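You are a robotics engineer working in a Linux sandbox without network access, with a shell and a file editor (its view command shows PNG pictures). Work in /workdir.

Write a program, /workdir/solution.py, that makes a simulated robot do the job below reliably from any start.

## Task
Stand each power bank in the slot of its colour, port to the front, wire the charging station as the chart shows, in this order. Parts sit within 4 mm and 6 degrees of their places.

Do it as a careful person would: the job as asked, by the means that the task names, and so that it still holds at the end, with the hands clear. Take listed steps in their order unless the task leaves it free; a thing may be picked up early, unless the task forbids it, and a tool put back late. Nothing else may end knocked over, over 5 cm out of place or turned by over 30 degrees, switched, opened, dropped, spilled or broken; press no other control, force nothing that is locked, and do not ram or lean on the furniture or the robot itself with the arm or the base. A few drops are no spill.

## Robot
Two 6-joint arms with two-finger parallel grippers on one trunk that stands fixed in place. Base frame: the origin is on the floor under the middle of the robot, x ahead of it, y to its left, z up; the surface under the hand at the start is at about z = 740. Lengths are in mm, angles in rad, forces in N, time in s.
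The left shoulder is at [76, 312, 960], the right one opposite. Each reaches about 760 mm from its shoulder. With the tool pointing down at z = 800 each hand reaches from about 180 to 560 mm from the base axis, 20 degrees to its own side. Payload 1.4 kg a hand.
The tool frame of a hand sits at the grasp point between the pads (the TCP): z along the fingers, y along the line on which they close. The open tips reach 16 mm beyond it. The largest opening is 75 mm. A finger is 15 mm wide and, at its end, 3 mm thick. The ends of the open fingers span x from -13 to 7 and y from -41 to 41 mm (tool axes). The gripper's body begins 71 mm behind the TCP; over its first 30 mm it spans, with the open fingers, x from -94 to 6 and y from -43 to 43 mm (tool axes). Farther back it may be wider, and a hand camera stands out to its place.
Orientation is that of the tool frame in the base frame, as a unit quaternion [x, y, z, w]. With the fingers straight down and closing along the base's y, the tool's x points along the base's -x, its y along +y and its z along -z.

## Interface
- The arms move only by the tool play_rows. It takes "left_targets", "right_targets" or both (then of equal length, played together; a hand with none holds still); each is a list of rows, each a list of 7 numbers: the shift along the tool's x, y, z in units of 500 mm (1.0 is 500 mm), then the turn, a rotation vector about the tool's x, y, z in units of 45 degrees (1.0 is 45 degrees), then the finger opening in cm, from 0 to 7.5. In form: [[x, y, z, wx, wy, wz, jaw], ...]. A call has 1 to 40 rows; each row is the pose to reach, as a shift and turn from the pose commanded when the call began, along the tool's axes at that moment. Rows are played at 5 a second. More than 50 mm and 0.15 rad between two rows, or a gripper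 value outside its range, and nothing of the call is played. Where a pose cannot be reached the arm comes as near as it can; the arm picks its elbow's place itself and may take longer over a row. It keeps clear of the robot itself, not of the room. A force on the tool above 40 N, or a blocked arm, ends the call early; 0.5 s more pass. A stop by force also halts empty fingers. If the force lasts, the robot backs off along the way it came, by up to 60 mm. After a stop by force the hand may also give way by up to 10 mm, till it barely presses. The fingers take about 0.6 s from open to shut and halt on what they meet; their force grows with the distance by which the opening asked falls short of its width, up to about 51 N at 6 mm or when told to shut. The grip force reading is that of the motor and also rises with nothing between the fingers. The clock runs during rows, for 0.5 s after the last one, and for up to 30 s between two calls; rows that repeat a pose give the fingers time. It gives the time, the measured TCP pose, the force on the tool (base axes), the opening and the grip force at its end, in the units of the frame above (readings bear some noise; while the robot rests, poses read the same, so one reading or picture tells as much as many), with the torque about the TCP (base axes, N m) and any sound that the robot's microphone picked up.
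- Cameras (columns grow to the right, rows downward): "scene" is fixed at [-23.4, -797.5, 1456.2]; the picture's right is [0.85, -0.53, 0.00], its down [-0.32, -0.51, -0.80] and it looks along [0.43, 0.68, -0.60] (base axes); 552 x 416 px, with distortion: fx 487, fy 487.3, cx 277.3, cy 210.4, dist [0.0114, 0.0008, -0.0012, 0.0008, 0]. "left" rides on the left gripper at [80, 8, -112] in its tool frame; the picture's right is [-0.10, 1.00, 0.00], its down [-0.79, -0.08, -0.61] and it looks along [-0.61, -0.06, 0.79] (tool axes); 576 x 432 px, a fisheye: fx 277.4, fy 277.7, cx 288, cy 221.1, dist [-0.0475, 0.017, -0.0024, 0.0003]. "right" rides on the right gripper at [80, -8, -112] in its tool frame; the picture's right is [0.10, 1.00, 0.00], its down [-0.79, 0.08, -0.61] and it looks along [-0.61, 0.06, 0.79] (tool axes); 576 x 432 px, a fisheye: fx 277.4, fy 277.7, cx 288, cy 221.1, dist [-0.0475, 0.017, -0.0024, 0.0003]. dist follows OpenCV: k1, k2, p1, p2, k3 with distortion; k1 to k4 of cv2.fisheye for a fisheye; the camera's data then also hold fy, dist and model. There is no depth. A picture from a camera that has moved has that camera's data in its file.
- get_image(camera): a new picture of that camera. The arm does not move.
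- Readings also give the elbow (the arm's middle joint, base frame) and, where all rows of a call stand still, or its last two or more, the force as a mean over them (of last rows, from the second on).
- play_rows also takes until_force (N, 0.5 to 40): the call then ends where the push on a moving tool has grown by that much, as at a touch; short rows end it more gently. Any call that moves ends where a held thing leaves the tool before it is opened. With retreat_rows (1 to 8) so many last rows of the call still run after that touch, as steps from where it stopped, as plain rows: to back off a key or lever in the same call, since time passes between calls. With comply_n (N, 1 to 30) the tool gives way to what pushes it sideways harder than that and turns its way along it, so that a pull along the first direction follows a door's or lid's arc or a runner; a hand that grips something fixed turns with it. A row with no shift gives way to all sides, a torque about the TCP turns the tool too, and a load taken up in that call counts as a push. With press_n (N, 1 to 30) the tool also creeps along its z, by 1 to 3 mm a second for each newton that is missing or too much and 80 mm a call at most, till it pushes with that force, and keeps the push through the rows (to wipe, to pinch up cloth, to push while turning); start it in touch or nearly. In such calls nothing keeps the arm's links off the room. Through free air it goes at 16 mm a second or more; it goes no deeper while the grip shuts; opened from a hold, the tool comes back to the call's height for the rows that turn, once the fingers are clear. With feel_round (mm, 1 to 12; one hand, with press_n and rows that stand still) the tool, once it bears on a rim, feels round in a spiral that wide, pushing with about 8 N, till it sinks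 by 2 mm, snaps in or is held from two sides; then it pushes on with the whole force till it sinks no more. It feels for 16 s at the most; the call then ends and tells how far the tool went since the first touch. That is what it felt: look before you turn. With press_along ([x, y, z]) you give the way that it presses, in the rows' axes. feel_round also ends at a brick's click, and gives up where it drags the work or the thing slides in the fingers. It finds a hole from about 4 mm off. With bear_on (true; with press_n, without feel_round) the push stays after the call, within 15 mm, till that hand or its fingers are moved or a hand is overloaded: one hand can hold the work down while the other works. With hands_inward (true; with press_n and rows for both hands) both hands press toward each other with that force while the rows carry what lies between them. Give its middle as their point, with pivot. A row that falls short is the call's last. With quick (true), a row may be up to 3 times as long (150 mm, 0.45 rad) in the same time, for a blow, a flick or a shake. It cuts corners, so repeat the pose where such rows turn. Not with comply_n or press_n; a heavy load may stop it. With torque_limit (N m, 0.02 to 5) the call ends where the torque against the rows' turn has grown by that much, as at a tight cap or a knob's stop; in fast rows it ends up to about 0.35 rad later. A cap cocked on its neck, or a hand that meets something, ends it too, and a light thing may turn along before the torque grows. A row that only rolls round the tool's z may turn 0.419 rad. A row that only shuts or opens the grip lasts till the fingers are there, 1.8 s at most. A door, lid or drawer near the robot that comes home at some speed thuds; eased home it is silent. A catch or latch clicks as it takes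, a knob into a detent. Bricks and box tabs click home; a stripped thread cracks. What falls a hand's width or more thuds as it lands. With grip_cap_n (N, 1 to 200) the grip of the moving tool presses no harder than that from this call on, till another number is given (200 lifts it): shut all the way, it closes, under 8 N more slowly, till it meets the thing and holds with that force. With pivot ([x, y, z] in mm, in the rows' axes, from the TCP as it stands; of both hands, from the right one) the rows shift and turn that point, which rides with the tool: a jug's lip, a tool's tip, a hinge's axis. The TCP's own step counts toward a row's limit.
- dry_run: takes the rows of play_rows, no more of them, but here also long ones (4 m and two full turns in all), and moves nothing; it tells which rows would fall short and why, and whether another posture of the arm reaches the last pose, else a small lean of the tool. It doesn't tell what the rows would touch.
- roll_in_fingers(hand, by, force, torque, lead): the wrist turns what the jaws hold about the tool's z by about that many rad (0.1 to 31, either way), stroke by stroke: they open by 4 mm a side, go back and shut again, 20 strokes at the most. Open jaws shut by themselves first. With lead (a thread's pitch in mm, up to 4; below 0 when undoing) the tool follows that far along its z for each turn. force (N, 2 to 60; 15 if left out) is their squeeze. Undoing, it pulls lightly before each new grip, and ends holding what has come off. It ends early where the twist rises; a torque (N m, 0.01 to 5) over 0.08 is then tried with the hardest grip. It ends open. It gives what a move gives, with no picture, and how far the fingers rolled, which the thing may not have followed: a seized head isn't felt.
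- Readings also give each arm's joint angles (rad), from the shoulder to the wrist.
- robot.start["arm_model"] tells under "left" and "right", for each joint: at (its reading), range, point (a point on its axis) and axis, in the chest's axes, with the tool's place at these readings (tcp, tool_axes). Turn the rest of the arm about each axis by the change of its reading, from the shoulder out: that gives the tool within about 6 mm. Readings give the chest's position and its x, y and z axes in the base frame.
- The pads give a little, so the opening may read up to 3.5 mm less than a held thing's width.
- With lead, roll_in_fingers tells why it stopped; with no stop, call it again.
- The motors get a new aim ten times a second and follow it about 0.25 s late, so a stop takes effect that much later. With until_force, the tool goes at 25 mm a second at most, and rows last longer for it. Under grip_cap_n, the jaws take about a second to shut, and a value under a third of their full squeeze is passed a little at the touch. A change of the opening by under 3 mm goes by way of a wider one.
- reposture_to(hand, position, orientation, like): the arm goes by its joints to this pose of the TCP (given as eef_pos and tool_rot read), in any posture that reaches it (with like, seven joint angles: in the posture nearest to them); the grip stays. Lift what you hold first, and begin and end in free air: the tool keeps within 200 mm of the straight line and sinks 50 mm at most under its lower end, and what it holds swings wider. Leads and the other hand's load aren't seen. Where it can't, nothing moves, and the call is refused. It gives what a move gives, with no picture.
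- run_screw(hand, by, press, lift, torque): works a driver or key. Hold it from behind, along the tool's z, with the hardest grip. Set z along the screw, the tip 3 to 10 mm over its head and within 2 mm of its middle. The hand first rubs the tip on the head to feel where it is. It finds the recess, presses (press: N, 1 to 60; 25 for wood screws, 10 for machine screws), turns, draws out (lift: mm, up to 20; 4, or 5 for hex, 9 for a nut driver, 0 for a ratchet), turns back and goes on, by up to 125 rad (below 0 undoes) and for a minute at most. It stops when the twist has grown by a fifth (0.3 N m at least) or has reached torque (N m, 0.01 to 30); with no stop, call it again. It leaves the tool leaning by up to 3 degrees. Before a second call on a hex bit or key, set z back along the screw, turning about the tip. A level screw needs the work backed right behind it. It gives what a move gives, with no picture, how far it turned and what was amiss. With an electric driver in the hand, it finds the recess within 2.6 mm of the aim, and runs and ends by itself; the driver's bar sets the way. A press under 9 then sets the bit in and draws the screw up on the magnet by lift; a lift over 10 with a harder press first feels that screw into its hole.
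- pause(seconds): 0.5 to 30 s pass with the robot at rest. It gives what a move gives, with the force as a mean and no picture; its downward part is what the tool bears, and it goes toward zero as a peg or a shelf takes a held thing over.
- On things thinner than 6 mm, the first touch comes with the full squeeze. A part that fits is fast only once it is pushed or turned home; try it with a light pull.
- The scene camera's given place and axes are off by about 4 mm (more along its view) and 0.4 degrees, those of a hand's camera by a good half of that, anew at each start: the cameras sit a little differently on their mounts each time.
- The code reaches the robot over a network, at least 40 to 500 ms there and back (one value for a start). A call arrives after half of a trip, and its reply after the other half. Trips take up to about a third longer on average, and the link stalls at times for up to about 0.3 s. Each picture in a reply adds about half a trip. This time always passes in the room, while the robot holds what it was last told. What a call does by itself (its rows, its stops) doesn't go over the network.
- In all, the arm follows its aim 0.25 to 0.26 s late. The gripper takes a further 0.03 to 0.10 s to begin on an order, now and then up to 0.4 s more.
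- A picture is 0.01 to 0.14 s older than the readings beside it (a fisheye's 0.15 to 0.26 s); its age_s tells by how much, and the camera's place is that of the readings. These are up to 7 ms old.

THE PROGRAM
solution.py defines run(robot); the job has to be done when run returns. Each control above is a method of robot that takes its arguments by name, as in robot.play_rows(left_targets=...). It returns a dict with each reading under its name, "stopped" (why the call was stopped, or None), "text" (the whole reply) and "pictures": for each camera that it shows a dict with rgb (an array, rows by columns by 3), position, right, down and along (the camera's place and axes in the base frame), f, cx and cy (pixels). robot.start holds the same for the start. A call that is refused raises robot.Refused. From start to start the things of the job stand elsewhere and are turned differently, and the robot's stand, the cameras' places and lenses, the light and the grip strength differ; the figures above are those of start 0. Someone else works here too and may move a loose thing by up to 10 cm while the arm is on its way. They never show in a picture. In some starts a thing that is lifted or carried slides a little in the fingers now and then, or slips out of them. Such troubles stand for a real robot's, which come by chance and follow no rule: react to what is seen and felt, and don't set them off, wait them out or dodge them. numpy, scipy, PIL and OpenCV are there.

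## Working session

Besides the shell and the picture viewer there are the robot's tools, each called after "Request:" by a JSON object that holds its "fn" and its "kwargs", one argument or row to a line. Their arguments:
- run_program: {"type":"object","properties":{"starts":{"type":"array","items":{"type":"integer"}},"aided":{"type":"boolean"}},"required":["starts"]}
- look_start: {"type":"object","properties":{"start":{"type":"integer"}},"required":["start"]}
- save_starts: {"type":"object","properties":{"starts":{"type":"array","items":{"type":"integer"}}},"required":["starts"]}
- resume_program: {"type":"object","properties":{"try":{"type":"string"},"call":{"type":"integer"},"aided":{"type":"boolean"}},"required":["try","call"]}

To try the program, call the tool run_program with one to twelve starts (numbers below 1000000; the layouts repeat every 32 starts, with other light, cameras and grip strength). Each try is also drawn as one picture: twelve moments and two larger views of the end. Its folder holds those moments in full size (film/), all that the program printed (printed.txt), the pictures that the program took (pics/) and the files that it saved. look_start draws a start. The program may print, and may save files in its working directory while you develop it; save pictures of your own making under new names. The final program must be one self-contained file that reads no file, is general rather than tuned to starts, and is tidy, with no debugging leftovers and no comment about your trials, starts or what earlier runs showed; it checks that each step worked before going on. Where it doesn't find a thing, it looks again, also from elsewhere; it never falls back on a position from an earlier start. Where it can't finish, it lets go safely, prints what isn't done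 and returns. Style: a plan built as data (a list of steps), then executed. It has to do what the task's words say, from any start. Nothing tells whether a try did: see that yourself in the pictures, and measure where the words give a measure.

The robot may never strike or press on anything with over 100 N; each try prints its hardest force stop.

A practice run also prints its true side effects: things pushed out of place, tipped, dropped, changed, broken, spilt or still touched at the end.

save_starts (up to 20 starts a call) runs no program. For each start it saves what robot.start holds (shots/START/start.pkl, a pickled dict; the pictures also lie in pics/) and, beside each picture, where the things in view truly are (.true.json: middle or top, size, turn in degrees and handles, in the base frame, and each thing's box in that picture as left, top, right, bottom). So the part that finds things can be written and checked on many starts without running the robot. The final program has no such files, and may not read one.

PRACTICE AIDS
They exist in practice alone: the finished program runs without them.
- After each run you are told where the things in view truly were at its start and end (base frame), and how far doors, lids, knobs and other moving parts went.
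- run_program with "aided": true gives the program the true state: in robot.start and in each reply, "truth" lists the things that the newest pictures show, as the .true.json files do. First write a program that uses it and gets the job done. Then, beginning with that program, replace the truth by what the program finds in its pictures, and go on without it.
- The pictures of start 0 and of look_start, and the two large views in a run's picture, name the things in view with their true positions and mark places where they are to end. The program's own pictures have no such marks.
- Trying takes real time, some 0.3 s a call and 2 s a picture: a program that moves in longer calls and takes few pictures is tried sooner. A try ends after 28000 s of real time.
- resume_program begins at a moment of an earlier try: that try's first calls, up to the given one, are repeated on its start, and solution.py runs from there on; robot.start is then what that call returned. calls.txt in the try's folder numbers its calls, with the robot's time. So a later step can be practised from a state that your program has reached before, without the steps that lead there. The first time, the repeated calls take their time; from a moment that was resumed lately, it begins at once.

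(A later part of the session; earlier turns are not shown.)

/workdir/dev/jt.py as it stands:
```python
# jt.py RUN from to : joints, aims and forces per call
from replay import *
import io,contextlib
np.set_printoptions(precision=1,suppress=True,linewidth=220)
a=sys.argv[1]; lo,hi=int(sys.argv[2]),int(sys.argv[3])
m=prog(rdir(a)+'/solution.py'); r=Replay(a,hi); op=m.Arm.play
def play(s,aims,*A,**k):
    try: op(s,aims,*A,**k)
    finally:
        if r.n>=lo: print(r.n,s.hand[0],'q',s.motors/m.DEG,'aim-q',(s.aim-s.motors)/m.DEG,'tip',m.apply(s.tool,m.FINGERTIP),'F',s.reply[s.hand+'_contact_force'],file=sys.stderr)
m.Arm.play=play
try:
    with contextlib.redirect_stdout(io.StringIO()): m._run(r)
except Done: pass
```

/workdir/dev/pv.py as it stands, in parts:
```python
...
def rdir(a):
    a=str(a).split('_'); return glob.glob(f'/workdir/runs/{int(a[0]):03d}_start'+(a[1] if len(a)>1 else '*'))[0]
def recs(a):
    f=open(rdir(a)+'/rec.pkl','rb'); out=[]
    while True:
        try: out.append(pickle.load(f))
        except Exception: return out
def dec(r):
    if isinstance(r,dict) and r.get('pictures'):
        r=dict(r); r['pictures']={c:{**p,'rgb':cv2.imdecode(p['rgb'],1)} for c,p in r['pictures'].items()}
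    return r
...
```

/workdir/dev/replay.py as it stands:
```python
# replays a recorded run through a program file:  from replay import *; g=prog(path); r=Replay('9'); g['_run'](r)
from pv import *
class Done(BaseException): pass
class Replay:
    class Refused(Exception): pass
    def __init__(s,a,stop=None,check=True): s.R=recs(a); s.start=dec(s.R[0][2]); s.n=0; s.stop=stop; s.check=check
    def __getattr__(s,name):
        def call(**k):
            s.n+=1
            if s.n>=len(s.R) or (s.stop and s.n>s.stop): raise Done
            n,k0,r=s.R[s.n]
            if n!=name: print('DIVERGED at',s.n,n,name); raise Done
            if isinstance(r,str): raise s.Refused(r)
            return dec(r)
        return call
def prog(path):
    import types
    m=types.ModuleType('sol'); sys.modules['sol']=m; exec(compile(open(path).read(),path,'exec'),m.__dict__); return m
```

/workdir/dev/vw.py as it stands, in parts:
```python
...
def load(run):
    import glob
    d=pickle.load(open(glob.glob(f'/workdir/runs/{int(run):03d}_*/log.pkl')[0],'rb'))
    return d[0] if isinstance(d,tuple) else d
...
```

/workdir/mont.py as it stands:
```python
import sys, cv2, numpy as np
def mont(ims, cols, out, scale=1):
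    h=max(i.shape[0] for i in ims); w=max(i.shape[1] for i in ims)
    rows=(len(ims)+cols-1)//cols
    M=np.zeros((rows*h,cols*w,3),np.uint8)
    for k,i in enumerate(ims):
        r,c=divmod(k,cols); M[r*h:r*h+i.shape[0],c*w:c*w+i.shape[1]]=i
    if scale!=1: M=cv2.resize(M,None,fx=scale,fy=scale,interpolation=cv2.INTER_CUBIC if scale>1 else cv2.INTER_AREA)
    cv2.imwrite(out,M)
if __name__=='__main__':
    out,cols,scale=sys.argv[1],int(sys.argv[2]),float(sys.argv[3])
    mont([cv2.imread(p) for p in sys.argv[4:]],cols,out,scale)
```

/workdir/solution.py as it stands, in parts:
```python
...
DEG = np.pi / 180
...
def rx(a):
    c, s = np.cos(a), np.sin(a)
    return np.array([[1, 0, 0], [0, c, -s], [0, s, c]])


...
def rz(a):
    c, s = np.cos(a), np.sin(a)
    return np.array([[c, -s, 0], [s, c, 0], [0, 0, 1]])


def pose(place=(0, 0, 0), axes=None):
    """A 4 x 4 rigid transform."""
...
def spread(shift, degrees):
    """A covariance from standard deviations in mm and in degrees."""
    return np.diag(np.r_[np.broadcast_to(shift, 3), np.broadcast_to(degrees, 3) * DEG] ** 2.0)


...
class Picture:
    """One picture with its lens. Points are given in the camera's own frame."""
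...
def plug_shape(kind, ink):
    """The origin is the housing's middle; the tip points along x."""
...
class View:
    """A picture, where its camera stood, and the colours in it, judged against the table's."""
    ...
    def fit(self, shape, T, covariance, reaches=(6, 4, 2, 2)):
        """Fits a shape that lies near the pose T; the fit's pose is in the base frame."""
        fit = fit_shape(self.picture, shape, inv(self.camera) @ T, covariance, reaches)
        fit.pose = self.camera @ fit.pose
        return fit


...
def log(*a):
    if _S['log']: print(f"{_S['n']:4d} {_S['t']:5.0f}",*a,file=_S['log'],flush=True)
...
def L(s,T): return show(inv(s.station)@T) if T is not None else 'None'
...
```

```bash
cd /workdir && cat > dev/roll.py <<'EOF'
from replay import *
import re
m=prog('/workdir/solution.py'); DEG=m.DEG
def views(a):
    f=open(rdir(a)+'/views.pkl','rb'); out={}
    while True:
        try: n,d=pickle.load(f); out[n]=d
        except Exception: return out
def view(R,V,n):
    d=V[n]; p=m.Picture(list(dec(R[n][2])['pictures'].values())[0]); p.clear=np.unpackbits(d['clear'])[:p.clear.size].reshape(p.clear.shape).astype(p.clear.dtype)
    v=m.View(p,d['camera']); v.station=d['W'] if d['st'] else None; return v,d['W']
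if __name__=='__main__':
  for a in sys.argv[1:]:
    R=recs(a); V=views(a); L=open(rdir(a)+'/log.txt').read().split('\n')
    for i,l in enumerate(L):
        g=re.match(r'\s*(\d+)\s+\d+ see_again True \[(.*?)\] h(\S+) p(\S+) r(\S+) fit',l)
        if not g or 'close_on' not in L[i+1] or 'bank' in L[i+1] or 'black' in L[i+1]: continue
        ink,kind=L[i+1].split()[4:6]; n=int(g[1]); v,W=view(R,V,n)
        T=W@m.pose(np.array(g[2].split(),float),m.rz(float(g[3])*DEG)); s=m.plug_shape(kind,ink); out=[]
        for r in (0,35,-35,60,-60,90):
            f=v.fit(s,T@m.pose(axes=m.rx(r*DEG)),m.spread((3,3,3),(15,4,4)),(5,3,2,2))
            out.append(f'{f.share:.2f}@{np.arctan2(f.pose[2,1],f.pose[2,2])/DEG:4.0f}')
        op=[x for x in L[i:i+6] if ' shut ' in x]
        print(a,n,ink[:3],kind[0],' '.join(out),op[0].split()[-1] if op else '',l[l.rfind('z['):])
EOF
python3 dev/roll.py 23_51 23_19 22_55 22_37 23_4 23_7 2>&1 | cut -c1-130
```

```text
23_51 88 red l 0.98@  -0 0.72@  39 0.69@ -44 0.70@  42 0.68@ -47 0.67@ 130 14.9 z[740.0, 749.0]
23_51 110 red s 0.96@   1 0.81@  51 0.71@ -41 0.81@  54 0.80@ -59 0.79@ 118 11.8 z[740.0, 749.0]
23_51 127 gre s 0.95@   1 0.71@  45 0.66@ -51 0.70@  48 0.69@ -55 0.70@ 122 11.8 z[740.0, 749.0]
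23_51 141 gre s 0.98@   1 0.97@   4 0.84@ -38 0.66@  80 0.83@ -54 0.71@  81 11.8 z[740.0, 749.0]
23_51 159 gre s 0.88@ -16 0.78@  34 0.96@ -28 0.77@  63 0.96@ -31 0.71@  72 13.9 z[740.0, 754.0]
23_51 171 gre s 0.87@   9 0.80@  29 0.95@ -29 0.77@  46 0.89@ -45 0.87@ 126 13.9 z[740.0, 755.0]
23_51 183 gre s 0.87@   7 0.80@  28 0.99@ -31 0.75@  43 0.94@ -45 0.88@ 126 14.3 z[740.0, 754.0]
23_51 195 gre s 0.84@  -1 0.77@  40 0.97@ -36 0.74@  51 0.95@ -43 0.92@ 130 14.3 z[740.0, 755.0]
23_51 207 gre s 0.83@   9 0.79@  22 0.99@ -34 0.73@  43 0.96@ -42 0.91@ 130 14.3 z[740.0, 755.0]
23_51 219 gre s 0.83@   8 0.78@  21 0.99@ -32 0.74@  41 0.96@ -40 0.88@ 128 14.3 z[740.0, 755.0]
23_51 231 gre s 0.94@ -15 0.84@  21 0.99@ -31 0.73@  49 0.96@ -40 0.91@ 132 14.3 z[740.0, 754.0]
23_51 243 gre s 0.84@   8 0.75@  44 0.99@ -39 0.74@  48 0.98@ -45 0.96@ 130 14.3 z[740.0, 755.0]
23_51 255 gre s 0.86@   8 0.77@  37 0.98@ -34 0.77@  45 0.97@ -41 0.93@ 129 14.3 z[740.0, 755.0]
23_51 269 gre s 0.97@ -19 0.80@  40 0.99@ -35 0.76@  48 0.99@ -40 0.93@ 130 14.3 z[740.0, 755.0]
23_51 286 gre s 0.79@  12 0.79@  24 0.68@  -4 0.69@  73 0.60@ -80 0.68@  83 4.7 z[740.0, 749.0]
23_51 296 gre l 0.99@  -1 0.77@  25 0.76@ -32 0.70@  47 0.75@ -36 0.73@  49 14.9 z[740.0, 749.0]
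23_51 323 gre s 0.86@   8 0.82@  25 0.96@ -30 0.77@  45 0.92@ -45 0.89@ 126 14.3 z[740.0, 754.0]
23_51 335 gre s 0.86@   8 0.74@  46 0.99@ -45 0.73@  52 0.99@ -48 0.92@ 124 14.3 z[740.0, 756.0]
23_51 348 gre s 0.81@   6 0.81@  10 0.90@ -47 0.74@  75 0.89@ -49 0.74@  77 13.9 z[740.0, 755.0]
23_51 362 gre s 0.83@  12 0.77@  23 0.99@ -36 0.74@  42 0.99@ -41 0.96@ 133 14.3 z[740.0, 755.0]
23_51 374 gre s 0.83@   7 0.76@  22 0.99@ -37 0.73@  45 0.96@ -45 0.92@ 128 14.3 z[740.0, 755.0]
23_51 386 gre s 0.86@   2 0.81@  24 0.92@ -39 0.79@  28 0.90@ -53 0.88@ 115 14.3 z[740.0, 755.0]
23_51 398 gre s 0.83@  11 0.80@  21 0.99@ -34 0.76@  48 0.97@ -41 0.93@ 132 14.3 z[740.0, 755.0]
23_51 410 gre s 0.80@  -0 0.76@  41 1.00@ -37 0.75@  48 0.99@ -41 0.94@ 132 14.3 z[740.0, 755.0]
23_51 422 gre s 0.87@   2 0.82@  18 0.97@ -40 0.80@  21 0.93@ -53 0.88@ 110 8.1 z[740.0, 755.0]
23_51 434 gre s 0.52@  -3 0.42@  51 0.44@ -36 0.97@  84 1.00@ -90 1.00@  89 8.1 z[740.0, 753.0]
23_51 446 gre s 0.83@  -0 0.75@  45 1.00@ -46 0.74@  54 0.99@ -48 0.95@ 125 13.9 z[740.0, 756.0]
23_51 458 gre s 0.81@  -1 0.75@  39 0.97@ -43 0.71@  47 0.96@ -46 0.96@ 131 13.6 z[740.0, 756.0]
23_51 470 gre s 0.73@   0 0.68@  40 0.79@ -46 0.65@  49 0.74@ -51 0.75@ 126 13.9 z[739.0, 760.0]
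23_51 484 gre s 0.69@  -2 0.65@  18 0.73@ -48 0.62@  22 0.74@ -59 0.68@ 111 13.9 z[741.0, 767.0]
23_51 496 gre s 0.77@  10 0.73@  32 0.98@ -35 0.69@  42 0.96@ -43 0.90@ 128 14.3 z[740.0, 755.0]
23_51 510 gre s 0.67@ -10 0.73@  33 0.59@ -37 0.80@  42 0.58@ -40 0.55@  70 13.9 z[740.0, 755.0]
23_51 539 gre s 0.62@  -6 0.53@  19 0.65@ -50 0.71@  88 0.69@ -64 0.77@  96 12.7 z[740.0, 757.0]
23_51 551 gre s 0.68@   9 0.68@  31 0.85@ -46 0.69@  80 0.84@ -48 0.78@  89 13.9 z[740.0, 757.0]
23_51 563 gre s 0.31@  -5 0.46@  39 0.48@ -36 0.67@  68 0.72@ -84 0.75@  89 13.9 z[740.0, 756.0]
23_51 575 gre s 0.51@   1 0.43@  34 0.47@ -64 1.00@  89 0.98@ -85 1.00@  90 8.1 z[740.0, 753.0]
23_51 588 gre s 0.51@  -5 0.39@  43 0.39@ -37 0.97@  85 1.00@ -89 1.00@  90 8.1 z[740.0, 754.0]
23_51 601 gre s 0.52@   1 0.46@  38 0.41@ -50 0.73@  91 0.70@ -76 0.77@  94 8.1 z[740.0, 753.0]
23_51 613 gre s 0.35@   3 0.36@  33 0.37@ -37 0.92@  91 0.87@ -81 1.00@  92 8.1 z[739.0, 758.0]
23_51 627 gre s 0.52@   3 0.51@  38 0.51@ -33 0.85@  85 0.84@ -83 0.85@  86 8.1 z[740.0, 753.0]
23_51 639 gre s 0.49@   2 0.47@  37 0.46@ -39 0.99@  90 0.97@ -83 0.98@  91 8.1 z[740.0, 753.0]
23_51 658 gre s 0.49@   2 0.46@  35 0.39@ -45 0.97@  90 0.93@ -82 0.97@  91 8.1 z[740.0, 753.0]
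23_51 686 gre s 0.56@  -2 0.41@  36 0.43@ -41 0.96@  88 0.93@ -83 0.97@  89 8.1 z[740.0, 753.0]
23_51 699 gre s 0.47@  -5 0.45@  42 0.43@ -33 0.58@  79 0.68@ -87 0.67@  92 8.1 z[740.0, 753.0]
23_51 712 gre s 0.55@  -1 0.41@  32 0.41@ -45 0.98@  88 0.97@ -85 0.98@  88 8.1 z[740.0, 753.0]
23_51 725 gre s 0.50@  -2 0.23@  42 0.46@ -38 0.96@  85 0.97@ -89 0.98@  91 8.1 z[740.0, 753.0]
23_51 738 gre s 0.54@   1 0.17@  33 0.39@ -38 0.95@  87 0.93@ -86 0.96@  88 8.1 z[740.0, 753.0]
23_51 751 gre s 0.48@  -2 0.55@  60 0.48@ -32 0.84@  77 0.96@ -90 0.97@  88 8.1 z[739.0, 757.0]
23_51 766 gre s 0.53@   8 0.47@  36 0.48@ -39 0.91@  91 0.90@ -76 0.93@  92 7.8 z[740.0, 754.0]
23_51 778 gre s 0.52@   1 0.44@  33 0.39@ -50 0.98@  88 0.97@ -85 0.99@  89 8.1 z[740.0, 754.0]
23_51 790 gre s 0.48@   4 0.49@  38 0.44@ -33 0.87@  89 0.75@ -82 0.87@  90 8.1 z[740.0, 753.0]
23_51 802 gre s 0.49@   5 0.45@  34 0.47@ -35 0.95@  90 0.99@ -84 0.97@  91 8.1 z[740.0, 756.0]
23_51 814 gre s 0.55@   2 0.47@  37 0.43@ -42 0.93@  90 0.93@ -85 0.94@  90 8.1 z[740.0, 754.0]
23_51 826 gre s 0.49@   2 0.47@  34 0.44@ -53 0.98@  90 0.93@ -82 0.98@  91 8.1 z[740.0, 753.0]
23_51 845 gre s 0.51@   0 0.47@  33 0.45@ -57 0.98@  90 0.95@ -82 0.99@  91 8.1 z[740.0, 753.0]
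23_51 857 gre s 0.52@   3 0.46@  37 0.43@ -45 0.96@  89 0.94@ -84 0.97@  90 8.1 z[740.0, 753.0]
23_51 883 gre s 0.54@   4 0.44@  33 0.44@ -39 0.96@  86 0.97@ -86 0.97@  87 7.8 z[740.0, 755.0]
23_19 88 red l 0.99@  -1 0.70@  37 0.69@ -40 0.67@  40 0.69@ -44 0.65@ 132 14.8 z[740.0, 749.0]
23_19 104 red s 0.96@  -2 0.75@  47 0.91@ -12 0.78@  49 0.76@ -60 0.78@ 118 11.9 z[740.0, 749.0]
23_19 121 gre s 0.97@   0 0.71@  41 0.83@ -22 0.71@  45 0.72@ -56 0.73@ 121 11.9 h
23_19 135 gre s 0.99@  -0 0.97@   4 0.86@ -33 0.74@  86 0.85@ -55 0.72@  85 11.9 z[740.0, 749.0]
23_19 166 gre s 0.81@   7 0.74@  42 1.00@ -39 0.73@  47 0.99@ -44 0.94@ 129 14.4 z[740.0, 755.0]
23_19 178 gre s 0.79@   3 0.68@  42 1.00@ -50 0.69@  46 1.00@ -52 1.00@ 126 13.7 z[740.0, 756.0]
23_19 190 gre s 0.81@   8 0.74@  43 1.00@ -39 0.72@  47 0.98@ -43 0.96@ 131 14.0 z[740.0, 755.0]
23_19 202 gre s 0.81@  -4 0.76@  21 0.95@ -50 0.76@  24 0.97@ -61 0.97@ 115 7.9 z[740.0, 756.0]
23_19 214 gre l 0.99@   1 0.73@  33 0.75@ -38 0.72@  36 0.72@ -44 0.71@ 133 14.8 z[740.0, 749.0]
23_19 232 gre s 0.83@   8 0.74@  29 0.99@ -34 0.74@  47 0.97@ -41 0.90@ 129 14.4 z[740.0, 754.0]
23_19 244 gre s 0.50@   0 0.42@  44 0.46@ -33 0.94@  82 0.98@ -90 0.99@  89 7.9 z[740.0, 753.0]
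23_19 256 gre s 0.52@  -2 0.38@  50 0.41@ -33 0.93@  83 0.99@ -90 0.99@  90 7.9 z[740.0, 753.0]
23_19 268 gre s 0.50@  -1 0.25@  41 0.46@ -35 0.95@  83 0.99@ -90 0.99@  89 7.9 z[740.0, 753.0]
23_19 280 gre s 0.99@  -1 0.98@   5 0.95@ -15 0.78@  97 0.85@ -58 0.81@ 103 11.9 z[740.0, 749.0]
23_19 296 blu l 0.95@  -1 0.72@  37 0.95@  -5 0.71@  44 0.74@ -19 0.60@  68 14.8 z[740.0, 749.0]
23_19 319 blu s 0.97@   2 0.93@  13 0.81@ -49 0.80@  61 0.82@ -52 0.80@  64 11.9 z[740.0, 749.0]
23_19 335 yel s 0.96@   2 0.78@  31 0.81@ -51 0.83@  59 0.82@ -54 0.82@  61 11.9 z[740.0, 749.0]
23_19 355 yel l 0.96@  -0 0.73@  35 0.73@ -32 0.68@  46 0.70@ -35 0.66@  49 14.8 z[740.0, 749.0]
22_55 93 red l 0.99@  -2 0.71@  39 0.71@ -46 0.68@  42 0.66@ -51 0.67@ 127 14.8 z[740.0, 749.0]
22_55 109 red s 0.95@  -4 0.79@  46 0.92@ -11 0.79@  49 0.79@ -62 0.79@ 115 11.7 z[740.0, 749.0]
22_55 126 gre s 0.96@  -3 0.91@  23 0.82@ -43 0.82@  54 0.82@ -48 0.82@  58 11.7 z[740.0, 749.0]
22_55 143 gre l 0.99@  -1 0.73@  37 0.74@ -36 0.71@  40 0.73@ -49 0.69@ 129 14.8 z[740.0, 749.0]
22_55 159 blu l 0.98@  -1 0.81@  26 0.97@  -5 0.74@  50 0.62@ -99 0.63@  77 14.8 z[740.0, 749.0]
22_55 180 blu s 0.97@  -1 0.83@  51 0.77@ -40 0.81@  54 0.82@ -58 0.80@ 119 11.7 z[740.0, 749.0]
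22_55 197 yel l 0.95@  -4 0.79@  24 0.81@ -22 0.79@  27 0.66@ -59 0.65@ 117 14.8 z[740.0, 749.0]
22_55 215 yel s 0.95@  -2 0.75@  44 0.88@ -15 0.78@  49 0.77@ -71 0.76@ 102 11.7 z[740.0, 749.0]
22_55 228 yel s 0.84@  -2 0.95@  50 0.72@ -45 0.95@  54 0.72@ -52 0.95@  57 13.5 z[740.0, 756.0]
22_55 293 yel s 0.81@   3 0.95@  58 0.69@ -45 0.98@  60 0.71@ -52 0.98@  62 8.1 z[740.0, 756.0]
22_55 305 yel s 0.81@   1 0.95@  54 0.71@ -43 0.98@  58 0.70@ -51 0.98@  61 13.0 z[740.0, 756.0]
22_55 406 yel s 0.47@   4 0.46@  30 0.31@ -37 0.97@  91 0.96@ -85 0.96@  92 8.1 z[740.0, 753.0]
22_55 418 yel s 0.48@   3 0.45@  29 0.25@ -39 0.96@  91 0.94@ -84 0.95@  92 8.1 z[740.0, 753.0]
22_55 430 yel s 0.47@   3 0.46@  29 0.26@ -42 0.96@  92 0.95@ -85 0.96@  92 8.1 z[740.0, 753.0]
22_55 442 yel s 0.51@   3 0.44@  29 0.29@ -36 0.97@  89 0.97@ -84 0.96@  89 8.1 z[740.0, 753.0]
22_55 454 yel s 0.53@   6 0.76@  30 0.74@ -35 0.98@  86 0.98@ -87 0.98@  91 8.1 z[740.0, 753.0]
22_55 466 yel s 0.84@  -9 0.70@  37 0.82@ -22 0.66@  50 0.71@ -46 0.67@  61 12.0 z[743.0, 760.0]
22_37 94 red l 1.00@   0 0.70@  41 0.70@ -44 0.69@  43 0.68@ -46 0.66@ 131 14.7 z[740.0, 749.0]
22_37 110 red s 0.96@  -2 0.80@  48 0.93@ -11 0.80@  51 0.79@ -60 0.78@ 118 11.8 z[740.0, 749.0]
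22_37 127 gre s 0.98@  -1 0.86@  18 0.76@ -44 0.77@  54 0.78@ -48 0.77@  59 11.8 z[740.0, 749.0]
22_37 144 gre l 0.99@  -0 0.73@  39 0.70@ -42 0.72@  42 0.69@ -45 0.70@ 132 14.7 z[740.0, 749.0]
22_37 160 blu l 0.94@  -2 0.76@  27 0.94@  -6 0.71@  58 0.55@ -83 0.62@  74 14.9 z[740.0, 749.0]
22_37 179 blu s 0.97@   1 0.89@  18 0.79@ -48 0.82@  58 0.83@ -51 0.80@  61 11.8 z[740.0, 749.0]
22_37 195 yel l 0.92@  -3 0.92@  -0 0.83@ -17 0.60@  99 0.73@ -49 0.62@  98 16.4 z[740.0, 749.0]
22_37 212 yel s 0.49@   2 0.44@  32 0.30@ -47 0.97@  93 0.97@ -87 0.98@  93 8.0 z[740.0, 753.0]
22_37 224 yel s 0.78@   4 0.98@  55 0.69@ -48 0.98@  57 0.69@ -51 0.98@  60 8.2 z[740.0, 756.0]
22_37 233 yel s 0.83@  -3 0.95@  51 0.73@ -46 0.95@  54 0.71@ -52 0.95@  57  z[740.0, 756.0]
22_37 254 yel s 0.77@   1 0.94@  62 0.65@ -51 0.98@  66 0.74@ -58 0.98@  67 8.0 z[740.0, 755.0]
22_37 266 yel s 0.87@   3 0.84@  38 0.85@ -21 0.77@  67 0.85@ -26 0.80@  77 11.8 z[740.0, 749.0]
22_37 349 yel s 0.62@  -4 0.70@  38 0.59@ -23 0.52@  53 0.55@ -27 0.45@  64 2.3 z[740.0, 749.0]
22_37 358 yel s 0.83@   3 0.74@  27 0.67@ -47 0.80@  61 0.70@ -53 0.81@  64  z[740.0, 749.0]
22_37 368 yel s 0.83@   2 0.84@   9 0.78@ -52 0.79@  68 0.81@ -56 0.79@  71 11.8 z[740.0, 749.0]
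22_37 478 yel l 0.92@ -20 0.78@   1 0.94@ -26 0.67@  97 0.78@ -52 0.66@ 102 8.2 z[739.0, 757.0]
22_37 490 yel l 0.94@  -2 0.75@  34 0.77@ -33 0.72@  42 0.73@ -42 0.50@  81 14.9 z[739.0, 754.0]
23_4 82 red l 0.97@  -1 0.78@  26 0.96@  -4 0.70@  45 0.36@ -77 0.62@  76 14.8 z[740.0, 749.0]
23_4 98 red s 0.96@  -1 0.78@  47 0.91@ -13 0.81@  50 0.77@ -59 0.79@ 119 11.8 z[740.0, 749.0]
23_4 115 gre s 0.95@   0 0.72@  45 0.80@ -26 0.72@  48 0.72@ -57 0.72@ 120 11.8 z[740.0, 749.0]
23_4 129 gre s 0.96@   0 0.89@  20 0.79@ -44 0.79@  56 0.81@ -47 0.80@  60 11.8 z[740.0, 749.0]
23_4 142 gre s 0.99@  -1 0.98@   8 0.95@ -16 0.77@  97 0.85@ -58 0.77@ 105 11.8 z[740.0, 749.0]
23_4 162 gre l 0.99@   0 0.72@  34 0.75@ -32 0.72@  38 0.70@ -45 0.69@ 131 14.8 z[740.0, 749.0]
23_4 189 blu l 0.99@   0 0.70@  39 0.73@ -39 0.70@  43 0.70@ -42 0.45@  62 14.8 z[740.0, 749.0]
23_4 210 blu s 1.00@   1 0.93@  15 0.80@ -46 0.82@  57 0.79@ -50 0.79@  61 11.6 z[740.0, 749.0]
23_4 226 yel l 0.98@   0 0.70@  43 0.70@ -40 0.68@  47 0.71@ -42 0.68@  48 14.6 z[740.0, 749.0]
23_4 245 yel s 0.97@  -1 0.80@  52 0.83@ -51 0.80@  58 0.82@ -54 0.80@  60 11.6 z[740.0, 749.0]
23_7 84 red l 0.99@  -0 0.71@  37 0.69@ -40 0.68@  41 0.69@ -44 0.66@ 134 14.7 z[740.0, 749.0]
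23_7 100 red s 0.95@  -2 0.79@  48 0.91@ -12 0.79@  51 0.79@ -60 0.79@ 118 11.7 z[740.0, 749.0]
23_7 117 gre s 0.98@  -3 0.78@  34 0.80@ -44 0.79@  54 0.79@ -50 0.81@  56 11.7 z[740.0, 749.0]
23_7 136 gre l 0.99@   0 0.72@  39 0.70@ -42 0.70@  41 0.70@ -45 0.67@ 131 14.7 z[740.0, 749.0]
23_7 159 blu l 0.95@   0 0.80@  22 0.94@  -3 0.70@  54 0.53@ -82 0.65@  76 14.7 z[740.0, 749.0]
23_7 179 blu s 0.97@   0 0.85@  23 0.80@ -46 0.80@  57 0.81@ -49 0.80@  60 11.7 z[740.0, 749.0]
23_7 200 yel l 0.94@   1 0.94@   3 0.84@ -18 0.43@  72 0.73@ -51 0.67@ 105 14.7 z[740.0, 749.0]
23_7 225 yel s 0.96@   1 0.87@  18 0.81@ -52 0.80@  61 0.82@ -55 0.81@  63 11.7 z[740.0, 749.0]
```

```bash
cd /workdir && cp -r src v/src023 && grep -n "slid" runs/023_start19/log.txt; awk '/=== connect black/{f=1} f{print}' runs/023_start19/log.txt | grep -v "stroke miss\| shut \| lose " | cut -c1-150 | head -40;  awk '/=== connect blue/{f=1} f{print}' runs/023_start55/log.txt | cut -c1-150 | head -60; awk '/=== connect black/{f=1} f{print}' runs/023_start37/log.txt | cut -c1-190 | head -40; grep -n -B6 -A3 "40 N" runs/023_start37/log.txt | cut -c1-170
```

```text
322: 380  1025 TROUBLE in push_in : the black round plug has slid in the fingers
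 367   980 === connect black round plug hub IN
 369   983 look [-120.   60.] right st True
 371   991 look [ 229. -366.] right st False
 371   991 found black round plug [ 226.1 -361.9    3.5] h77.3 p-0.0 r0.0 232 turn -77 | no truth
 371   991 found black round plug [ 188.4 -354.3    3.5] h77.9 p-0.0 r0.0 202 turn -78 | no truth
 373   996 see_again True [ 187.1 -349.7   -1. ] h79.2 p0.0 r0.0 fit 0.98/46 st True | no truth
 373   996 close_on right black round plug [ 650.1 -417.   742.1] yaw46 lean-44 roll-6 open 36 cost 5.1
 376  1005 holding 9.7 hold [-3.1  0.   0.9] h0.0 p42.1 r0.0
 376  1005 lay -1
 380  1025 see_held True fit 0.87/14 change [ 2.1 -0.   0.5  0.   5.1 -0. ] open 9.7 st True
 380  1025 TROUBLE in push_in : the black round plug has slid in the fingers
 380  1025 recover
 381  1027 rest black round plug [-126.   -36.     5.5] h15.0 p0.0 r0.0 [355.1 -85.9 749. ] yaw12 lean-47 roll-0
 383  1034 release black round plug [-121.2  -34.    11.1] h14.5 p-1.9 r-0.1
 386  1039 === connect black round plug hub IN
 388  1044 look [-128. -281.] right st True
 388  1044 found black round plug [-108.2  -26.8    2.8] h36.1 p0.0 r-0.0 430 turn -36 | no truth
 388  1044 found black round plug [-123.6 -297.1    2.8] h-60.1 p-0.0 r-0.0 275 turn 60 | no truth
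 390  1050 see_again True [-122.1 -300.8    3.2] h-60.1 p0.0 r-0.0 fit 1.00/42 st True | no truth
 390  1050 close_on right black round plug [ 344.  -349.8  743.7] yaw-63 lean-33 roll-0 open 25 cost 0.0
 393  1058 holding 9.7 hold [ 2.5  0.  -1.4] h0.0 p32.9 r0.0
 393  1058 lay -1
 398  1082 see_held True fit 0.98/16 change [ 1.   0.   0.3 -0.  -0.5  0. ] open 9.7 st True
 401  1091   TOUCH round hub IN [ 3.7 -0.8 -0.2] 1.2
 402  1094   AFTER False [ 0.97 -1.6   0.9 ]
 403  1098   TOUCH round hub IN [ 0.4 -1.7 -0.5] -0.5
 404  1101 HEARD snap
 404  1101   AFTER True [ 8.43 -0.3   0.65]
 404  1101 release black round plug [-13.6 -76.1  32.4] h-0.4 p-0.6 r-0.4
 407  1106 === connect black round plug supply
 409  1111 look [-130. -321.] right st True
 409  1111 found black round plug [-154.9 -354.     2.7] h-96.2 p-0.0 r-0.0 261 turn 96 | no truth
 411  1118 see_again True [-155.5 -357.1    6. ] h-94.1 p0.0 r-0.0 fit 0.96/40 st False | no truth
 411  1118 close_on right black round plug [ 308.2 -404.2  746.6] yaw-97 lean-33 roll-0 open 25 cost 0.0
 414  1126 holding 10.1 hold [2.7 0.  1.9] h0.0 p32.7 r0.0
 416  1132 see_held True fit 1.00/16 change [ 0.2 -0.  -0.3 -0.   4.4  0. ] open 10.1 st True
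 419  1141   TOUCH round supply [ 0.7 -0.4 -1.6] -1.2
 420  1144 HEARD snap
 420  1144   AFTER True [ 7.24 -0.7   0.65]
 420  1144 release black round plug [ -14.8 -262.7   32.3] h0.0 p-0.8 r-0.1
 159   330 === connect blue large plug hub 3
 161   335 look [125. 348.] left st True
 161   335 found blue small plug [163.2 340.1   5.3] h-103.5 p0.0 r0.0 266 turn 104 | true small [674.0, 251.0, 744.0] h-103 tilt90 z[740.0, 749.0]
 161   335 found blue large plug [124.4 348.9   5.3] h-102.9 p0.0 r0.0 237 turn 103 | true large [635.0, 259.0, 744.0] h-103 tilt90 z[740.0, 749.0]
 163   339 see_again True [125.5 351.1   4.5] h-102.6 p0.0 r0.0 fit 0.92/53 st True | true large [635.0, 259.0, 744.0] h-103 tilt90 z[740.0, 749.0]
 163   339 close_on left blue large plug [648.6 248.7 745.8] yaw-74 lean-44 roll6 open 42 cost 5.1
 164   343   stroke miss [ 3.3 -0.9  1. ] F [-6.2, -0.3, 1.8]
 165   344   shut 14.8
 166   346 holding 14.8 hold [-3.2  0.  -1.7] h0.0 p42.0 r-0.0
 166   346 lay 1
 168   361 lose blue small plug [-130.  245.]
 170   365 see_held True fit 0.97/16 change [ 2.8  0.   0.9 -0.   4.1  0. ] open 14.8 st True
 173   372   stroke miss [-7.3 -1.1 -1.3] F [-8.3, 8.2, 2.8]
 176   377 see_held True fit 0.98/16 change [ 0.1  0.   0.  -0.   0.3  0. ] open 14.8 st True
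 179   383   stroke miss [-7.6 -1.6 -1.4] F [-8.2, 7.6, 3.4]
 182   388 see_held True fit 0.97/16 change [ 0.  0.  0. -0.  0.  0.] open 14.8 st True
 185   394   stroke miss [-7.7 -1.8 -1.4] F [-7.3, 6.7, 2.7]
 187   399 TROUBLE in push_in : the blue large plug doesn't find its port
 187   399 recover
 188   400   shut 14.8
 188   400 rest blue large plug [-148.    52.     5.3] h-0.0 p-0.0 r0.0 [367.4 -46.2 746.9] yaw-1 lean-46 roll0
 188   400 lose blue small plug [-130.  245.]
 190   406 release blue large plug [-146.    53.4    9. ] h0.7 p-0.9 r-0.3
 193   410 === connect blue large plug hub 3
 195   414 look [-146.   53.] left st True
 195   414 found blue small plug [-142.6  217.7    5.3] h42.1 p-0.0 r0.0 295 turn -42 | true small [366.0, 126.0, 744.0] h42 tilt90 z[740.0, 749.0]
 195   414 found blue large plug [-138.2   53.     5.3] h-7.5 p-0.0 r0.0 246 turn 7 | true large [370.0, -38.0, 747.0] h-7 tilt78 z[738.0, 756.0]
 197   418 see_again True [-137.    52.     3.8] h-6.3 p-0.0 r0.0 fit 0.84/42 st True | true large [370.0, -38.0, 747.0] h-7 tilt78 z[738.0, 756.0]
 197   418 close_on left blue large plug [379.3 -46.3 741.7] yaw-7 lean-33 roll0 open 30 cost 0.0
 198   422   stroke miss [-0.1 -1.7  2.2] F [-4.3, 4.6, 3.7]
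 199   423   shut 15.1
 200   425 holding 15.1 hold [-1.2  0.  -0.4] h-0.0 p33.4 r-0.0
 200   425 lay 1
 203   442 lose blue small plug [-130.  245.]
 205   446 see_held True fit 1.00/16 change [ 5.2 -0.   0.7  0.  10.3 -0. ] open 14.8 st True
 208   452   stroke miss [ 3.9  1.4 -1. ] F [-5.1, 6.0, 1.2]
 208   452   TOUCH large hub 3 [ 3.9  1.5 -1.1] 0.4
 211   462   AFTER False [2.37 2.66 0.3 ]
 212   465   stroke miss [ 3.8  1.8 -0.2] F [-6.6, 6.2, 1.2]
 212   465   TOUCH large hub 3 [ 3.8  1.3 -0.7] -0.7
 213   468 HEARD snap
 213   468   AFTER True [10.77  1.01 -1.31]
 213   468 release blue large plug [-10.2   1.   30.6] h0.1 p-0.3 r-1.1
 216   472 === connect blue small plug blue bank
 218   476 look [-130.  245.] left st True
 218   476 found blue small plug [-146.7  231.5    5.5] h81.0 p-0.0 r0.0 280 turn -81 | true small [363.0, 139.0, 744.0] h81 tilt90 z[740.0, 749.0]
 221   485 see_again True [-147.4  234.1    5.6] h80.8 p0.0 r0.0 fit 0.97/47 st True | true small [363.0, 139.0, 744.0] h81 tilt90 z[740.0, 749.0]
 221   485 close_on right blue small plug [373.2 134.4 743.3] yaw80 lean-33 roll0 open 27 cost 0.0
 222   489   stroke miss [-0.  -3.4  3.9] F [-5.1, -9.7, 6.3]
 223   490   shut 11.7
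 224   492 holding 11.7 hold [-0.5  0.  -2.7] h-0.0 p33.2 r0.0
 226   498 see_held True fit 1.00/16 change [ 4.6  0.   1.  -0.   0.5  0. ] open 11.7 st True
 229   505   stroke miss [ 3.6 -1.  -1.4] F [-5.4, -5.6, 0.7]
 229   505   TOUCH small blue bank [ 3.6 -0.9 -1.5] -0.1
 230   508 HEARD snap
 230   508   AFTER True [ 5.86 -0.28  2.35]
 230   508 release blue small plug [-12.4 152.4  36.2] h-0.4 p-1.0 r0.1
 233   512 === connect yellow large plug hub DOCK
 235   518 look [ -43. -291.] right st True
 235   518 found yellow large plug [-89.6 -51.8   5.7] h100.6 p-0.0 r-0.0 325 turn -101 | true large [420.0, -141.0, 744.0] h103 tilt90 z[740.0, 749.0
 253   566 === connect black round plug hub IN
 255   572 look [ 150. -353.] right st False
 255   572 found black round plug [ 143.4 -355.7    5.4] h124.3 p0.0 r-0.0 231 turn -124 | no truth
 255   572 found black round plug [ 175.8 -334.2    5.4] h123.8 p0.0 r-0.0 254 turn -124 | true round [641.0, -372.0, 745.0] h123 tilt90 z[740.0, 751.0]
 257   577 see_again True [ 146.3 -355.6    2.9] h123.7 p0.0 r-0.0 fit 0.94/41 st False | no truth
 257   577 close_on right black round plug [ 597.5 -418.   739.6] yaw-59 lean-20 roll0 open 25 cost 2.2
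 258   580   stroke miss [ 7.2 -1.6  2.7] F [-4.5, 0.9, 1.7]
 259   582   shut 9.9
 260   584 holding 9.9 hold [-5.8  0.   3.8] h-180.0 p-21.1 r0.0
 260   584 rest black round plug [ -60.  -278.     5.5] h90.0 p0.0 r-0.0 [ 393.5 -338.5  744.1] yaw-92 lean-21 roll0
 260   584 lose black round plug [ 176. -334.]
 262   594 release black round plug [ -60.6 -277.8    6.4] h90.3 p0.2 r0.1
 267   604 look [ -61. -278.] right st True
 267   604 found black round plug [ -60.1 -277.4    5.4] h114.4 p-0.0 r-0.0 235 turn -114 | no truth
 269   609 look [ 176. -334.] right st True
 271   612 see_again True [ 156.7 -321.5    5.2] h26.3 p-0.0 r0.0 fit 0.99/43 st True | no truth
 271   612 close_on right black round plug [ 607.5 -384.1  742.7] yaw24 lean-28 roll0 open 25 cost 0.2
 272   615   stroke miss [ 2.  -1.9  1.3] F [-8.5, 1.4, 2.4]
 273   617   shut 9.9
 274   619 holding 9.9 hold [-1.7  0.   1.8] h0.0 p28.7 r-0.0
 274   619 rest black round plug [ 138.  -366.     5.5] h0.0 p-0.0 r0.0 [ 590.3 -427.5  744.9] yaw-2 lean-29 roll0
 274   619 lose black round plug [ 142. -331.]
 276   624 release black round plug [ 138.3 -367.6    5.1] h-0.1 p-0.1 r-0.2
 281   632 look [ 142. -331.] right st True
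 281   632 found black round plug [ 139.6 -365.9    5.3] h14.6 p-0.0 r-0.0 289 turn -15 | true round [599.0, -405.0, 745.0] h14 tilt90 z[740.0, 751.0]
 283   636 see_again True [ 141.7 -364.6    4.2] h13.9 p-0.0 r-0.0 fit 0.96/41 st False | true round [599.0, -405.0, 745.0] h14 tilt90 z[740.0, 751.0]
 283   636 close_on right black round plug [ 590.7 -426.4  742.2] yaw12 lean-33 roll-0 open 25 cost 0.0
 284   640   stroke miss [ 1.6 -1.2  2.7] F [-7.5, 1.6, 2.7]
 285   641   shut 9.9
 286   643 holding 9.9 hold [-2.3  0.   0.9] h-0.0 p33.5 r-0.0
 286   643 lay -1
 288   658 lose black round plug [-130. -321.]
 290   662 see_held True fit 0.98/16 change [ 2.4  0.   0.6 -0.  -0.8  0. ] open 9.9 st True
 293   669   stroke miss [ 4.2 -0.9 -0.1] F [-3.4, -1.9, 0.8]
 293   669   TOUCH round hub IN [ 4.3 -0.7 -0.1] 1.6
 294   673   AFTER False [-0.07 -0.83  1.52]
 295   676   stroke miss [-0.2 -1.5  1.3] F [-6.2, -2.8, 3.4]
 295   676   TOUCH round hub IN [-0.1 -1.2 -0. ] -0.0
 296   679 HEARD snap
 296   679   AFTER True [ 7.72  0.02 -0.07]
174- 213   478 look [ -10. -282.] right st True
175- 213   478 found yellow small plug [ -48.7 -271.5    4.3] h73.4 p-0.0 r-0.0 220 turn -73 | true small [410.0, -313.0, 744.0] h73 tilt90 z[740.0, 749.0]
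176- 213   478 found yellow large plug [ -10.2 -282.9    4.3] h75.8 p-0.0 r-0.0 231 turn -76 | true large [449.0, -323.0, 744.0] h74 tilt90 z[740.0, 749.0]
177- 215   483 see_again True [ -10.5 -282.5    4.6] h74.5 p-0.0 r-0.0 fit 0.91/48 st True | true large [449.0, -323.0, 744.0] h74 tilt90 z[740.0, 749.0]
178- 215   483 close_on right yellow large plug [ 443.2 -338.6  744.1] yaw42 lean-40 roll-0 open 42 cost 3.4
179- 216   487   stroke miss [ 1.8 -0.9  1.4] F [-5.5, -0.1, 5.9]
180: 217   488 STOPPED stopped in row 1 (right hand): the force on the tool passed its limit at 40 N (the readings are from after the stop); the commanded pose is now the
181: 219   489 TROUBLE in grip : stopped in row 1 (right hand): the force on the tool passed its limit at 40 N (the readings are from after the stop); the commanded pose 
182- 219   489 recover
183- 219   489 === connect yellow large plug hub DOCK
184- 221   493 look [ -10. -282.] right st True
```

```bash
cd /workdir && python3 dev/jt.py 23_55 171 174; python3 dev/jt.py 23_55 206 209; python3 dev/pv.py 23_55 3 1.5 100,60,480,350 170 172 176 205 207 195;  python3 dev/jt.py 23_37 215 219
```

```text
Traceback (most recent call last):
  File "/workdir/dev/jt.py", line 13, in <module>
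    with contextlib.redirect_stdout(io.StringIO()): m._run(r)
                                                    ~~~~~~^^^
  File "/workdir/runs/023_start55/solution.py", line 2439, in run
    if not carry_out(worker, step):
           ~~~~~~~~~^^^^^^^^^^^^^^
  File "/workdir/runs/023_start55/solution.py", line 2428, in carry_out
    step.do(worker)
    ~~~~~~~^^^^^^^^
  File "/workdir/runs/023_start55/solution.py", line 2396, in do
    worker.connect(sorted(loose, key=lambda plug: plug.port != free[0][1]))
    ~~~~~~~~~~~~~~^^^^^^^^^^^^^^^^^^^^^^^^^^^^^^^^^^^^^^^^^^^^^^^^^^^^^^^^^
  File "/workdir/runs/023_start55/solution.py", line 2495, in g
    try: r=f(s,*a,**k)
           ~^^^^^^^^^^
  File "/workdir/runs/023_start55/solution.py", line 2207, in connect
    self.push_in(arm)
    ~~~~~~~~~~~~^^^^^
  File "/workdir/runs/023_start55/solution.py", line 2495, in g
    try: r=f(s,*a,**k)
           ~^^^^^^^^^^
  File "/workdir/runs/023_start55/solution.py", line 2244, in push_in
    arm.slide(tool_at(-22), 9, rest=3)
    ~~~~~~~~~^^^^^^^^^^^^^^^^^^^^^^^^^
  File "/workdir/runs/023_start55/solution.py", line 846, in slide
    self.follow(self.line_to(goal, step), **options)
    ~~~~~~~~~~~^^^^^^^^^^^^^^^^^^^^^^^^^^^^^^^^^^^^^
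  File "/workdir/runs/023_start55/solution.py", line 825, in follow
    self.play(self.aims_along(path), rest, jaw)
    ~~~~~~~~~^^^^^^^^^^^^^^^^^^^^^^^^^^^^^^^^^^
  File "/workdir/dev/jt.py", line 10, in play
    if r.n>=lo: print(r.n,s.hand[0],'q',s.motors/m.DEG,'aim-q',(s.aim-s.motors)/m.DEG,'tip',m.apply(s.tool,m.FINGERTIP),'F',s.reply[s.hand+'_contact_force'],file=sys.stderr)
                                                                                                                            ^^^^^^^
AttributeError: 'Arm' object has no attribute 'reply'
Traceback (most recent call last):
  File "/workdir/dev/jt.py", line 13, in <module>
    with contextlib.redirect_stdout(io.StringIO()): m._run(r)
                                                    ~~~~~~^^^
  File "/workdir/runs/023_start55/solution.py", line 2439, in run
    if not carry_out(worker, step):
           ~~~~~~~~~^^^^^^^^^^^^^^
  File "/workdir/runs/023_start55/solution.py", line 2428, in carry_out
    step.do(worker)
    ~~~~~~~^^^^^^^^
  File "/workdir/runs/023_start55/solution.py", line 2396, in do
    worker.connect(sorted(loose, key=lambda plug: plug.port != free[0][1]))
    ~~~~~~~~~~~~~~^^^^^^^^^^^^^^^^^^^^^^^^^^^^^^^^^^^^^^^^^^^^^^^^^^^^^^^^^
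  File "/workdir/runs/023_start55/solution.py", line 2495, in g
    try: r=f(s,*a,**k)
           ~^^^^^^^^^^
  File "/workdir/runs/023_start55/solution.py", line 2207, in connect
    self.push_in(arm)
    ~~~~~~~~~~~~^^^^^
  File "/workdir/runs/023_start55/solution.py", line 2495, in g
    try: r=f(s,*a,**k)
           ~^^^^^^^^^^
  File "/workdir/runs/023_start55/solution.py", line 2244, in push_in
    arm.slide(tool_at(-22), 9, rest=3)
    ~~~~~~~~~^^^^^^^^^^^^^^^^^^^^^^^^^
  File "/workdir/runs/023_start55/solution.py", line 846, in slide
    self.follow(self.line_to(goal, step), **options)
    ~~~~~~~~~~~^^^^^^^^^^^^^^^^^^^^^^^^^^^^^^^^^^^^^
  File "/workdir/runs/023_start55/solution.py", line 825, in follow
    self.play(self.aims_along(path), rest, jaw)
    ~~~~~~~~~^^^^^^^^^^^^^^^^^^^^^^^^^^^^^^^^^^
  File "/workdir/dev/jt.py", line 10, in play
    if r.n>=lo: print(r.n,s.hand[0],'q',s.motors/m.DEG,'aim-q',(s.aim-s.motors)/m.DEG,'tip',m.apply(s.tool,m.FINGERTIP),'F',s.reply[s.hand+'_contact_force'],file=sys.stderr)
                                                                                                                            ^^^^^^^
AttributeError: 'Arm' object has no attribute 'reply'
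Traceback (most recent call last):
  File "/workdir/dev/jt.py", line 13, in <module>
    with contextlib.redirect_stdout(io.StringIO()): m._run(r)
                                                    ~~~~~~^^^
  File "/workdir/runs/023_start37/solution.py", line 2439, in run
    if not carry_out(worker, step):
           ~~~~~~~~~^^^^^^^^^^^^^^
  File "/workdir/runs/023_start37/solution.py", line 2428, in carry_out
    step.do(worker)
    ~~~~~~~^^^^^^^^
  File "/workdir/runs/023_start37/solution.py", line 2396, in do
    worker.connect(sorted(loose, key=lambda plug: plug.port != free[0][1]))
    ~~~~~~~~~~~~~~^^^^^^^^^^^^^^^^^^^^^^^^^^^^^^^^^^^^^^^^^^^^^^^^^^^^^^^^^
  File "/workdir/runs/023_start37/solution.py", line 2495, in g
    try: r=f(s,*a,**k)
           ~^^^^^^^^^^
  File "/workdir/runs/023_start37/solution.py", line 2206, in connect
    arm = self.fetch(plugs)
  File "/workdir/runs/023_start37/solution.py", line 2495, in g
    try: r=f(s,*a,**k)
           ~^^^^^^^^^^
  File "/workdir/runs/023_start37/solution.py", line 1851, in fetch
    arm = self.take(thing)
  File "/workdir/runs/023_start37/solution.py", line 2495, in g
    try: r=f(s,*a,**k)
           ~^^^^^^^^^^
  File "/workdir/runs/023_start37/solution.py", line 1887, in take
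    return arm if self.close_on(arm, thing, grip) else None
                  ~~~~~~~~~~~~~^^^^^^^^^^^^^^^^^^
  File "/workdir/runs/023_start37/solution.py", line 2495, in g
    try: r=f(s,*a,**k)
           ~^^^^^^^^^^
  File "/workdir/runs/023_start37/solution.py", line 1912, in close_on
    arm.stroke(goal, way, 30, 0 if thing.is_bank else 2.5)
    ~~~~~~~~~~^^^^^^^^^^^^^^^^^^^^^^^^^^^^^^^^^^^^^^^^^^^^
  File "/workdir/runs/023_start37/solution.py", line 2495, in g
    try: r=f(s,*a,**k)
           ~^^^^^^^^^^
  File "/workdir/runs/023_start37/solution.py", line 2495, in g
    try: r=f(s,*a,**k)
           ~^^^^^^^^^^
  File "/workdir/runs/023_start37/solution.py", line 859, in stroke
    self.play(self.aims_along(back + [start, start]) +
    ~~~~~~~~~^^^^^^^^^^^^^^^^^^^^^^^^^^^^^^^^^^^^^^^^^
  File "/workdir/dev/jt.py", line 10, in play
    if r.n>=lo: print(r.n,s.hand[0],'q',s.motors/m.DEG,'aim-q',(s.aim-s.motors)/m.DEG,'tip',m.apply(s.tool,m.FINGERTIP),'F',s.reply[s.hand+'_contact_force'],file=sys.stderr)
                                                                                                                            ^^^^^^^
AttributeError: 'Arm' object has no attribute 'reply'
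```

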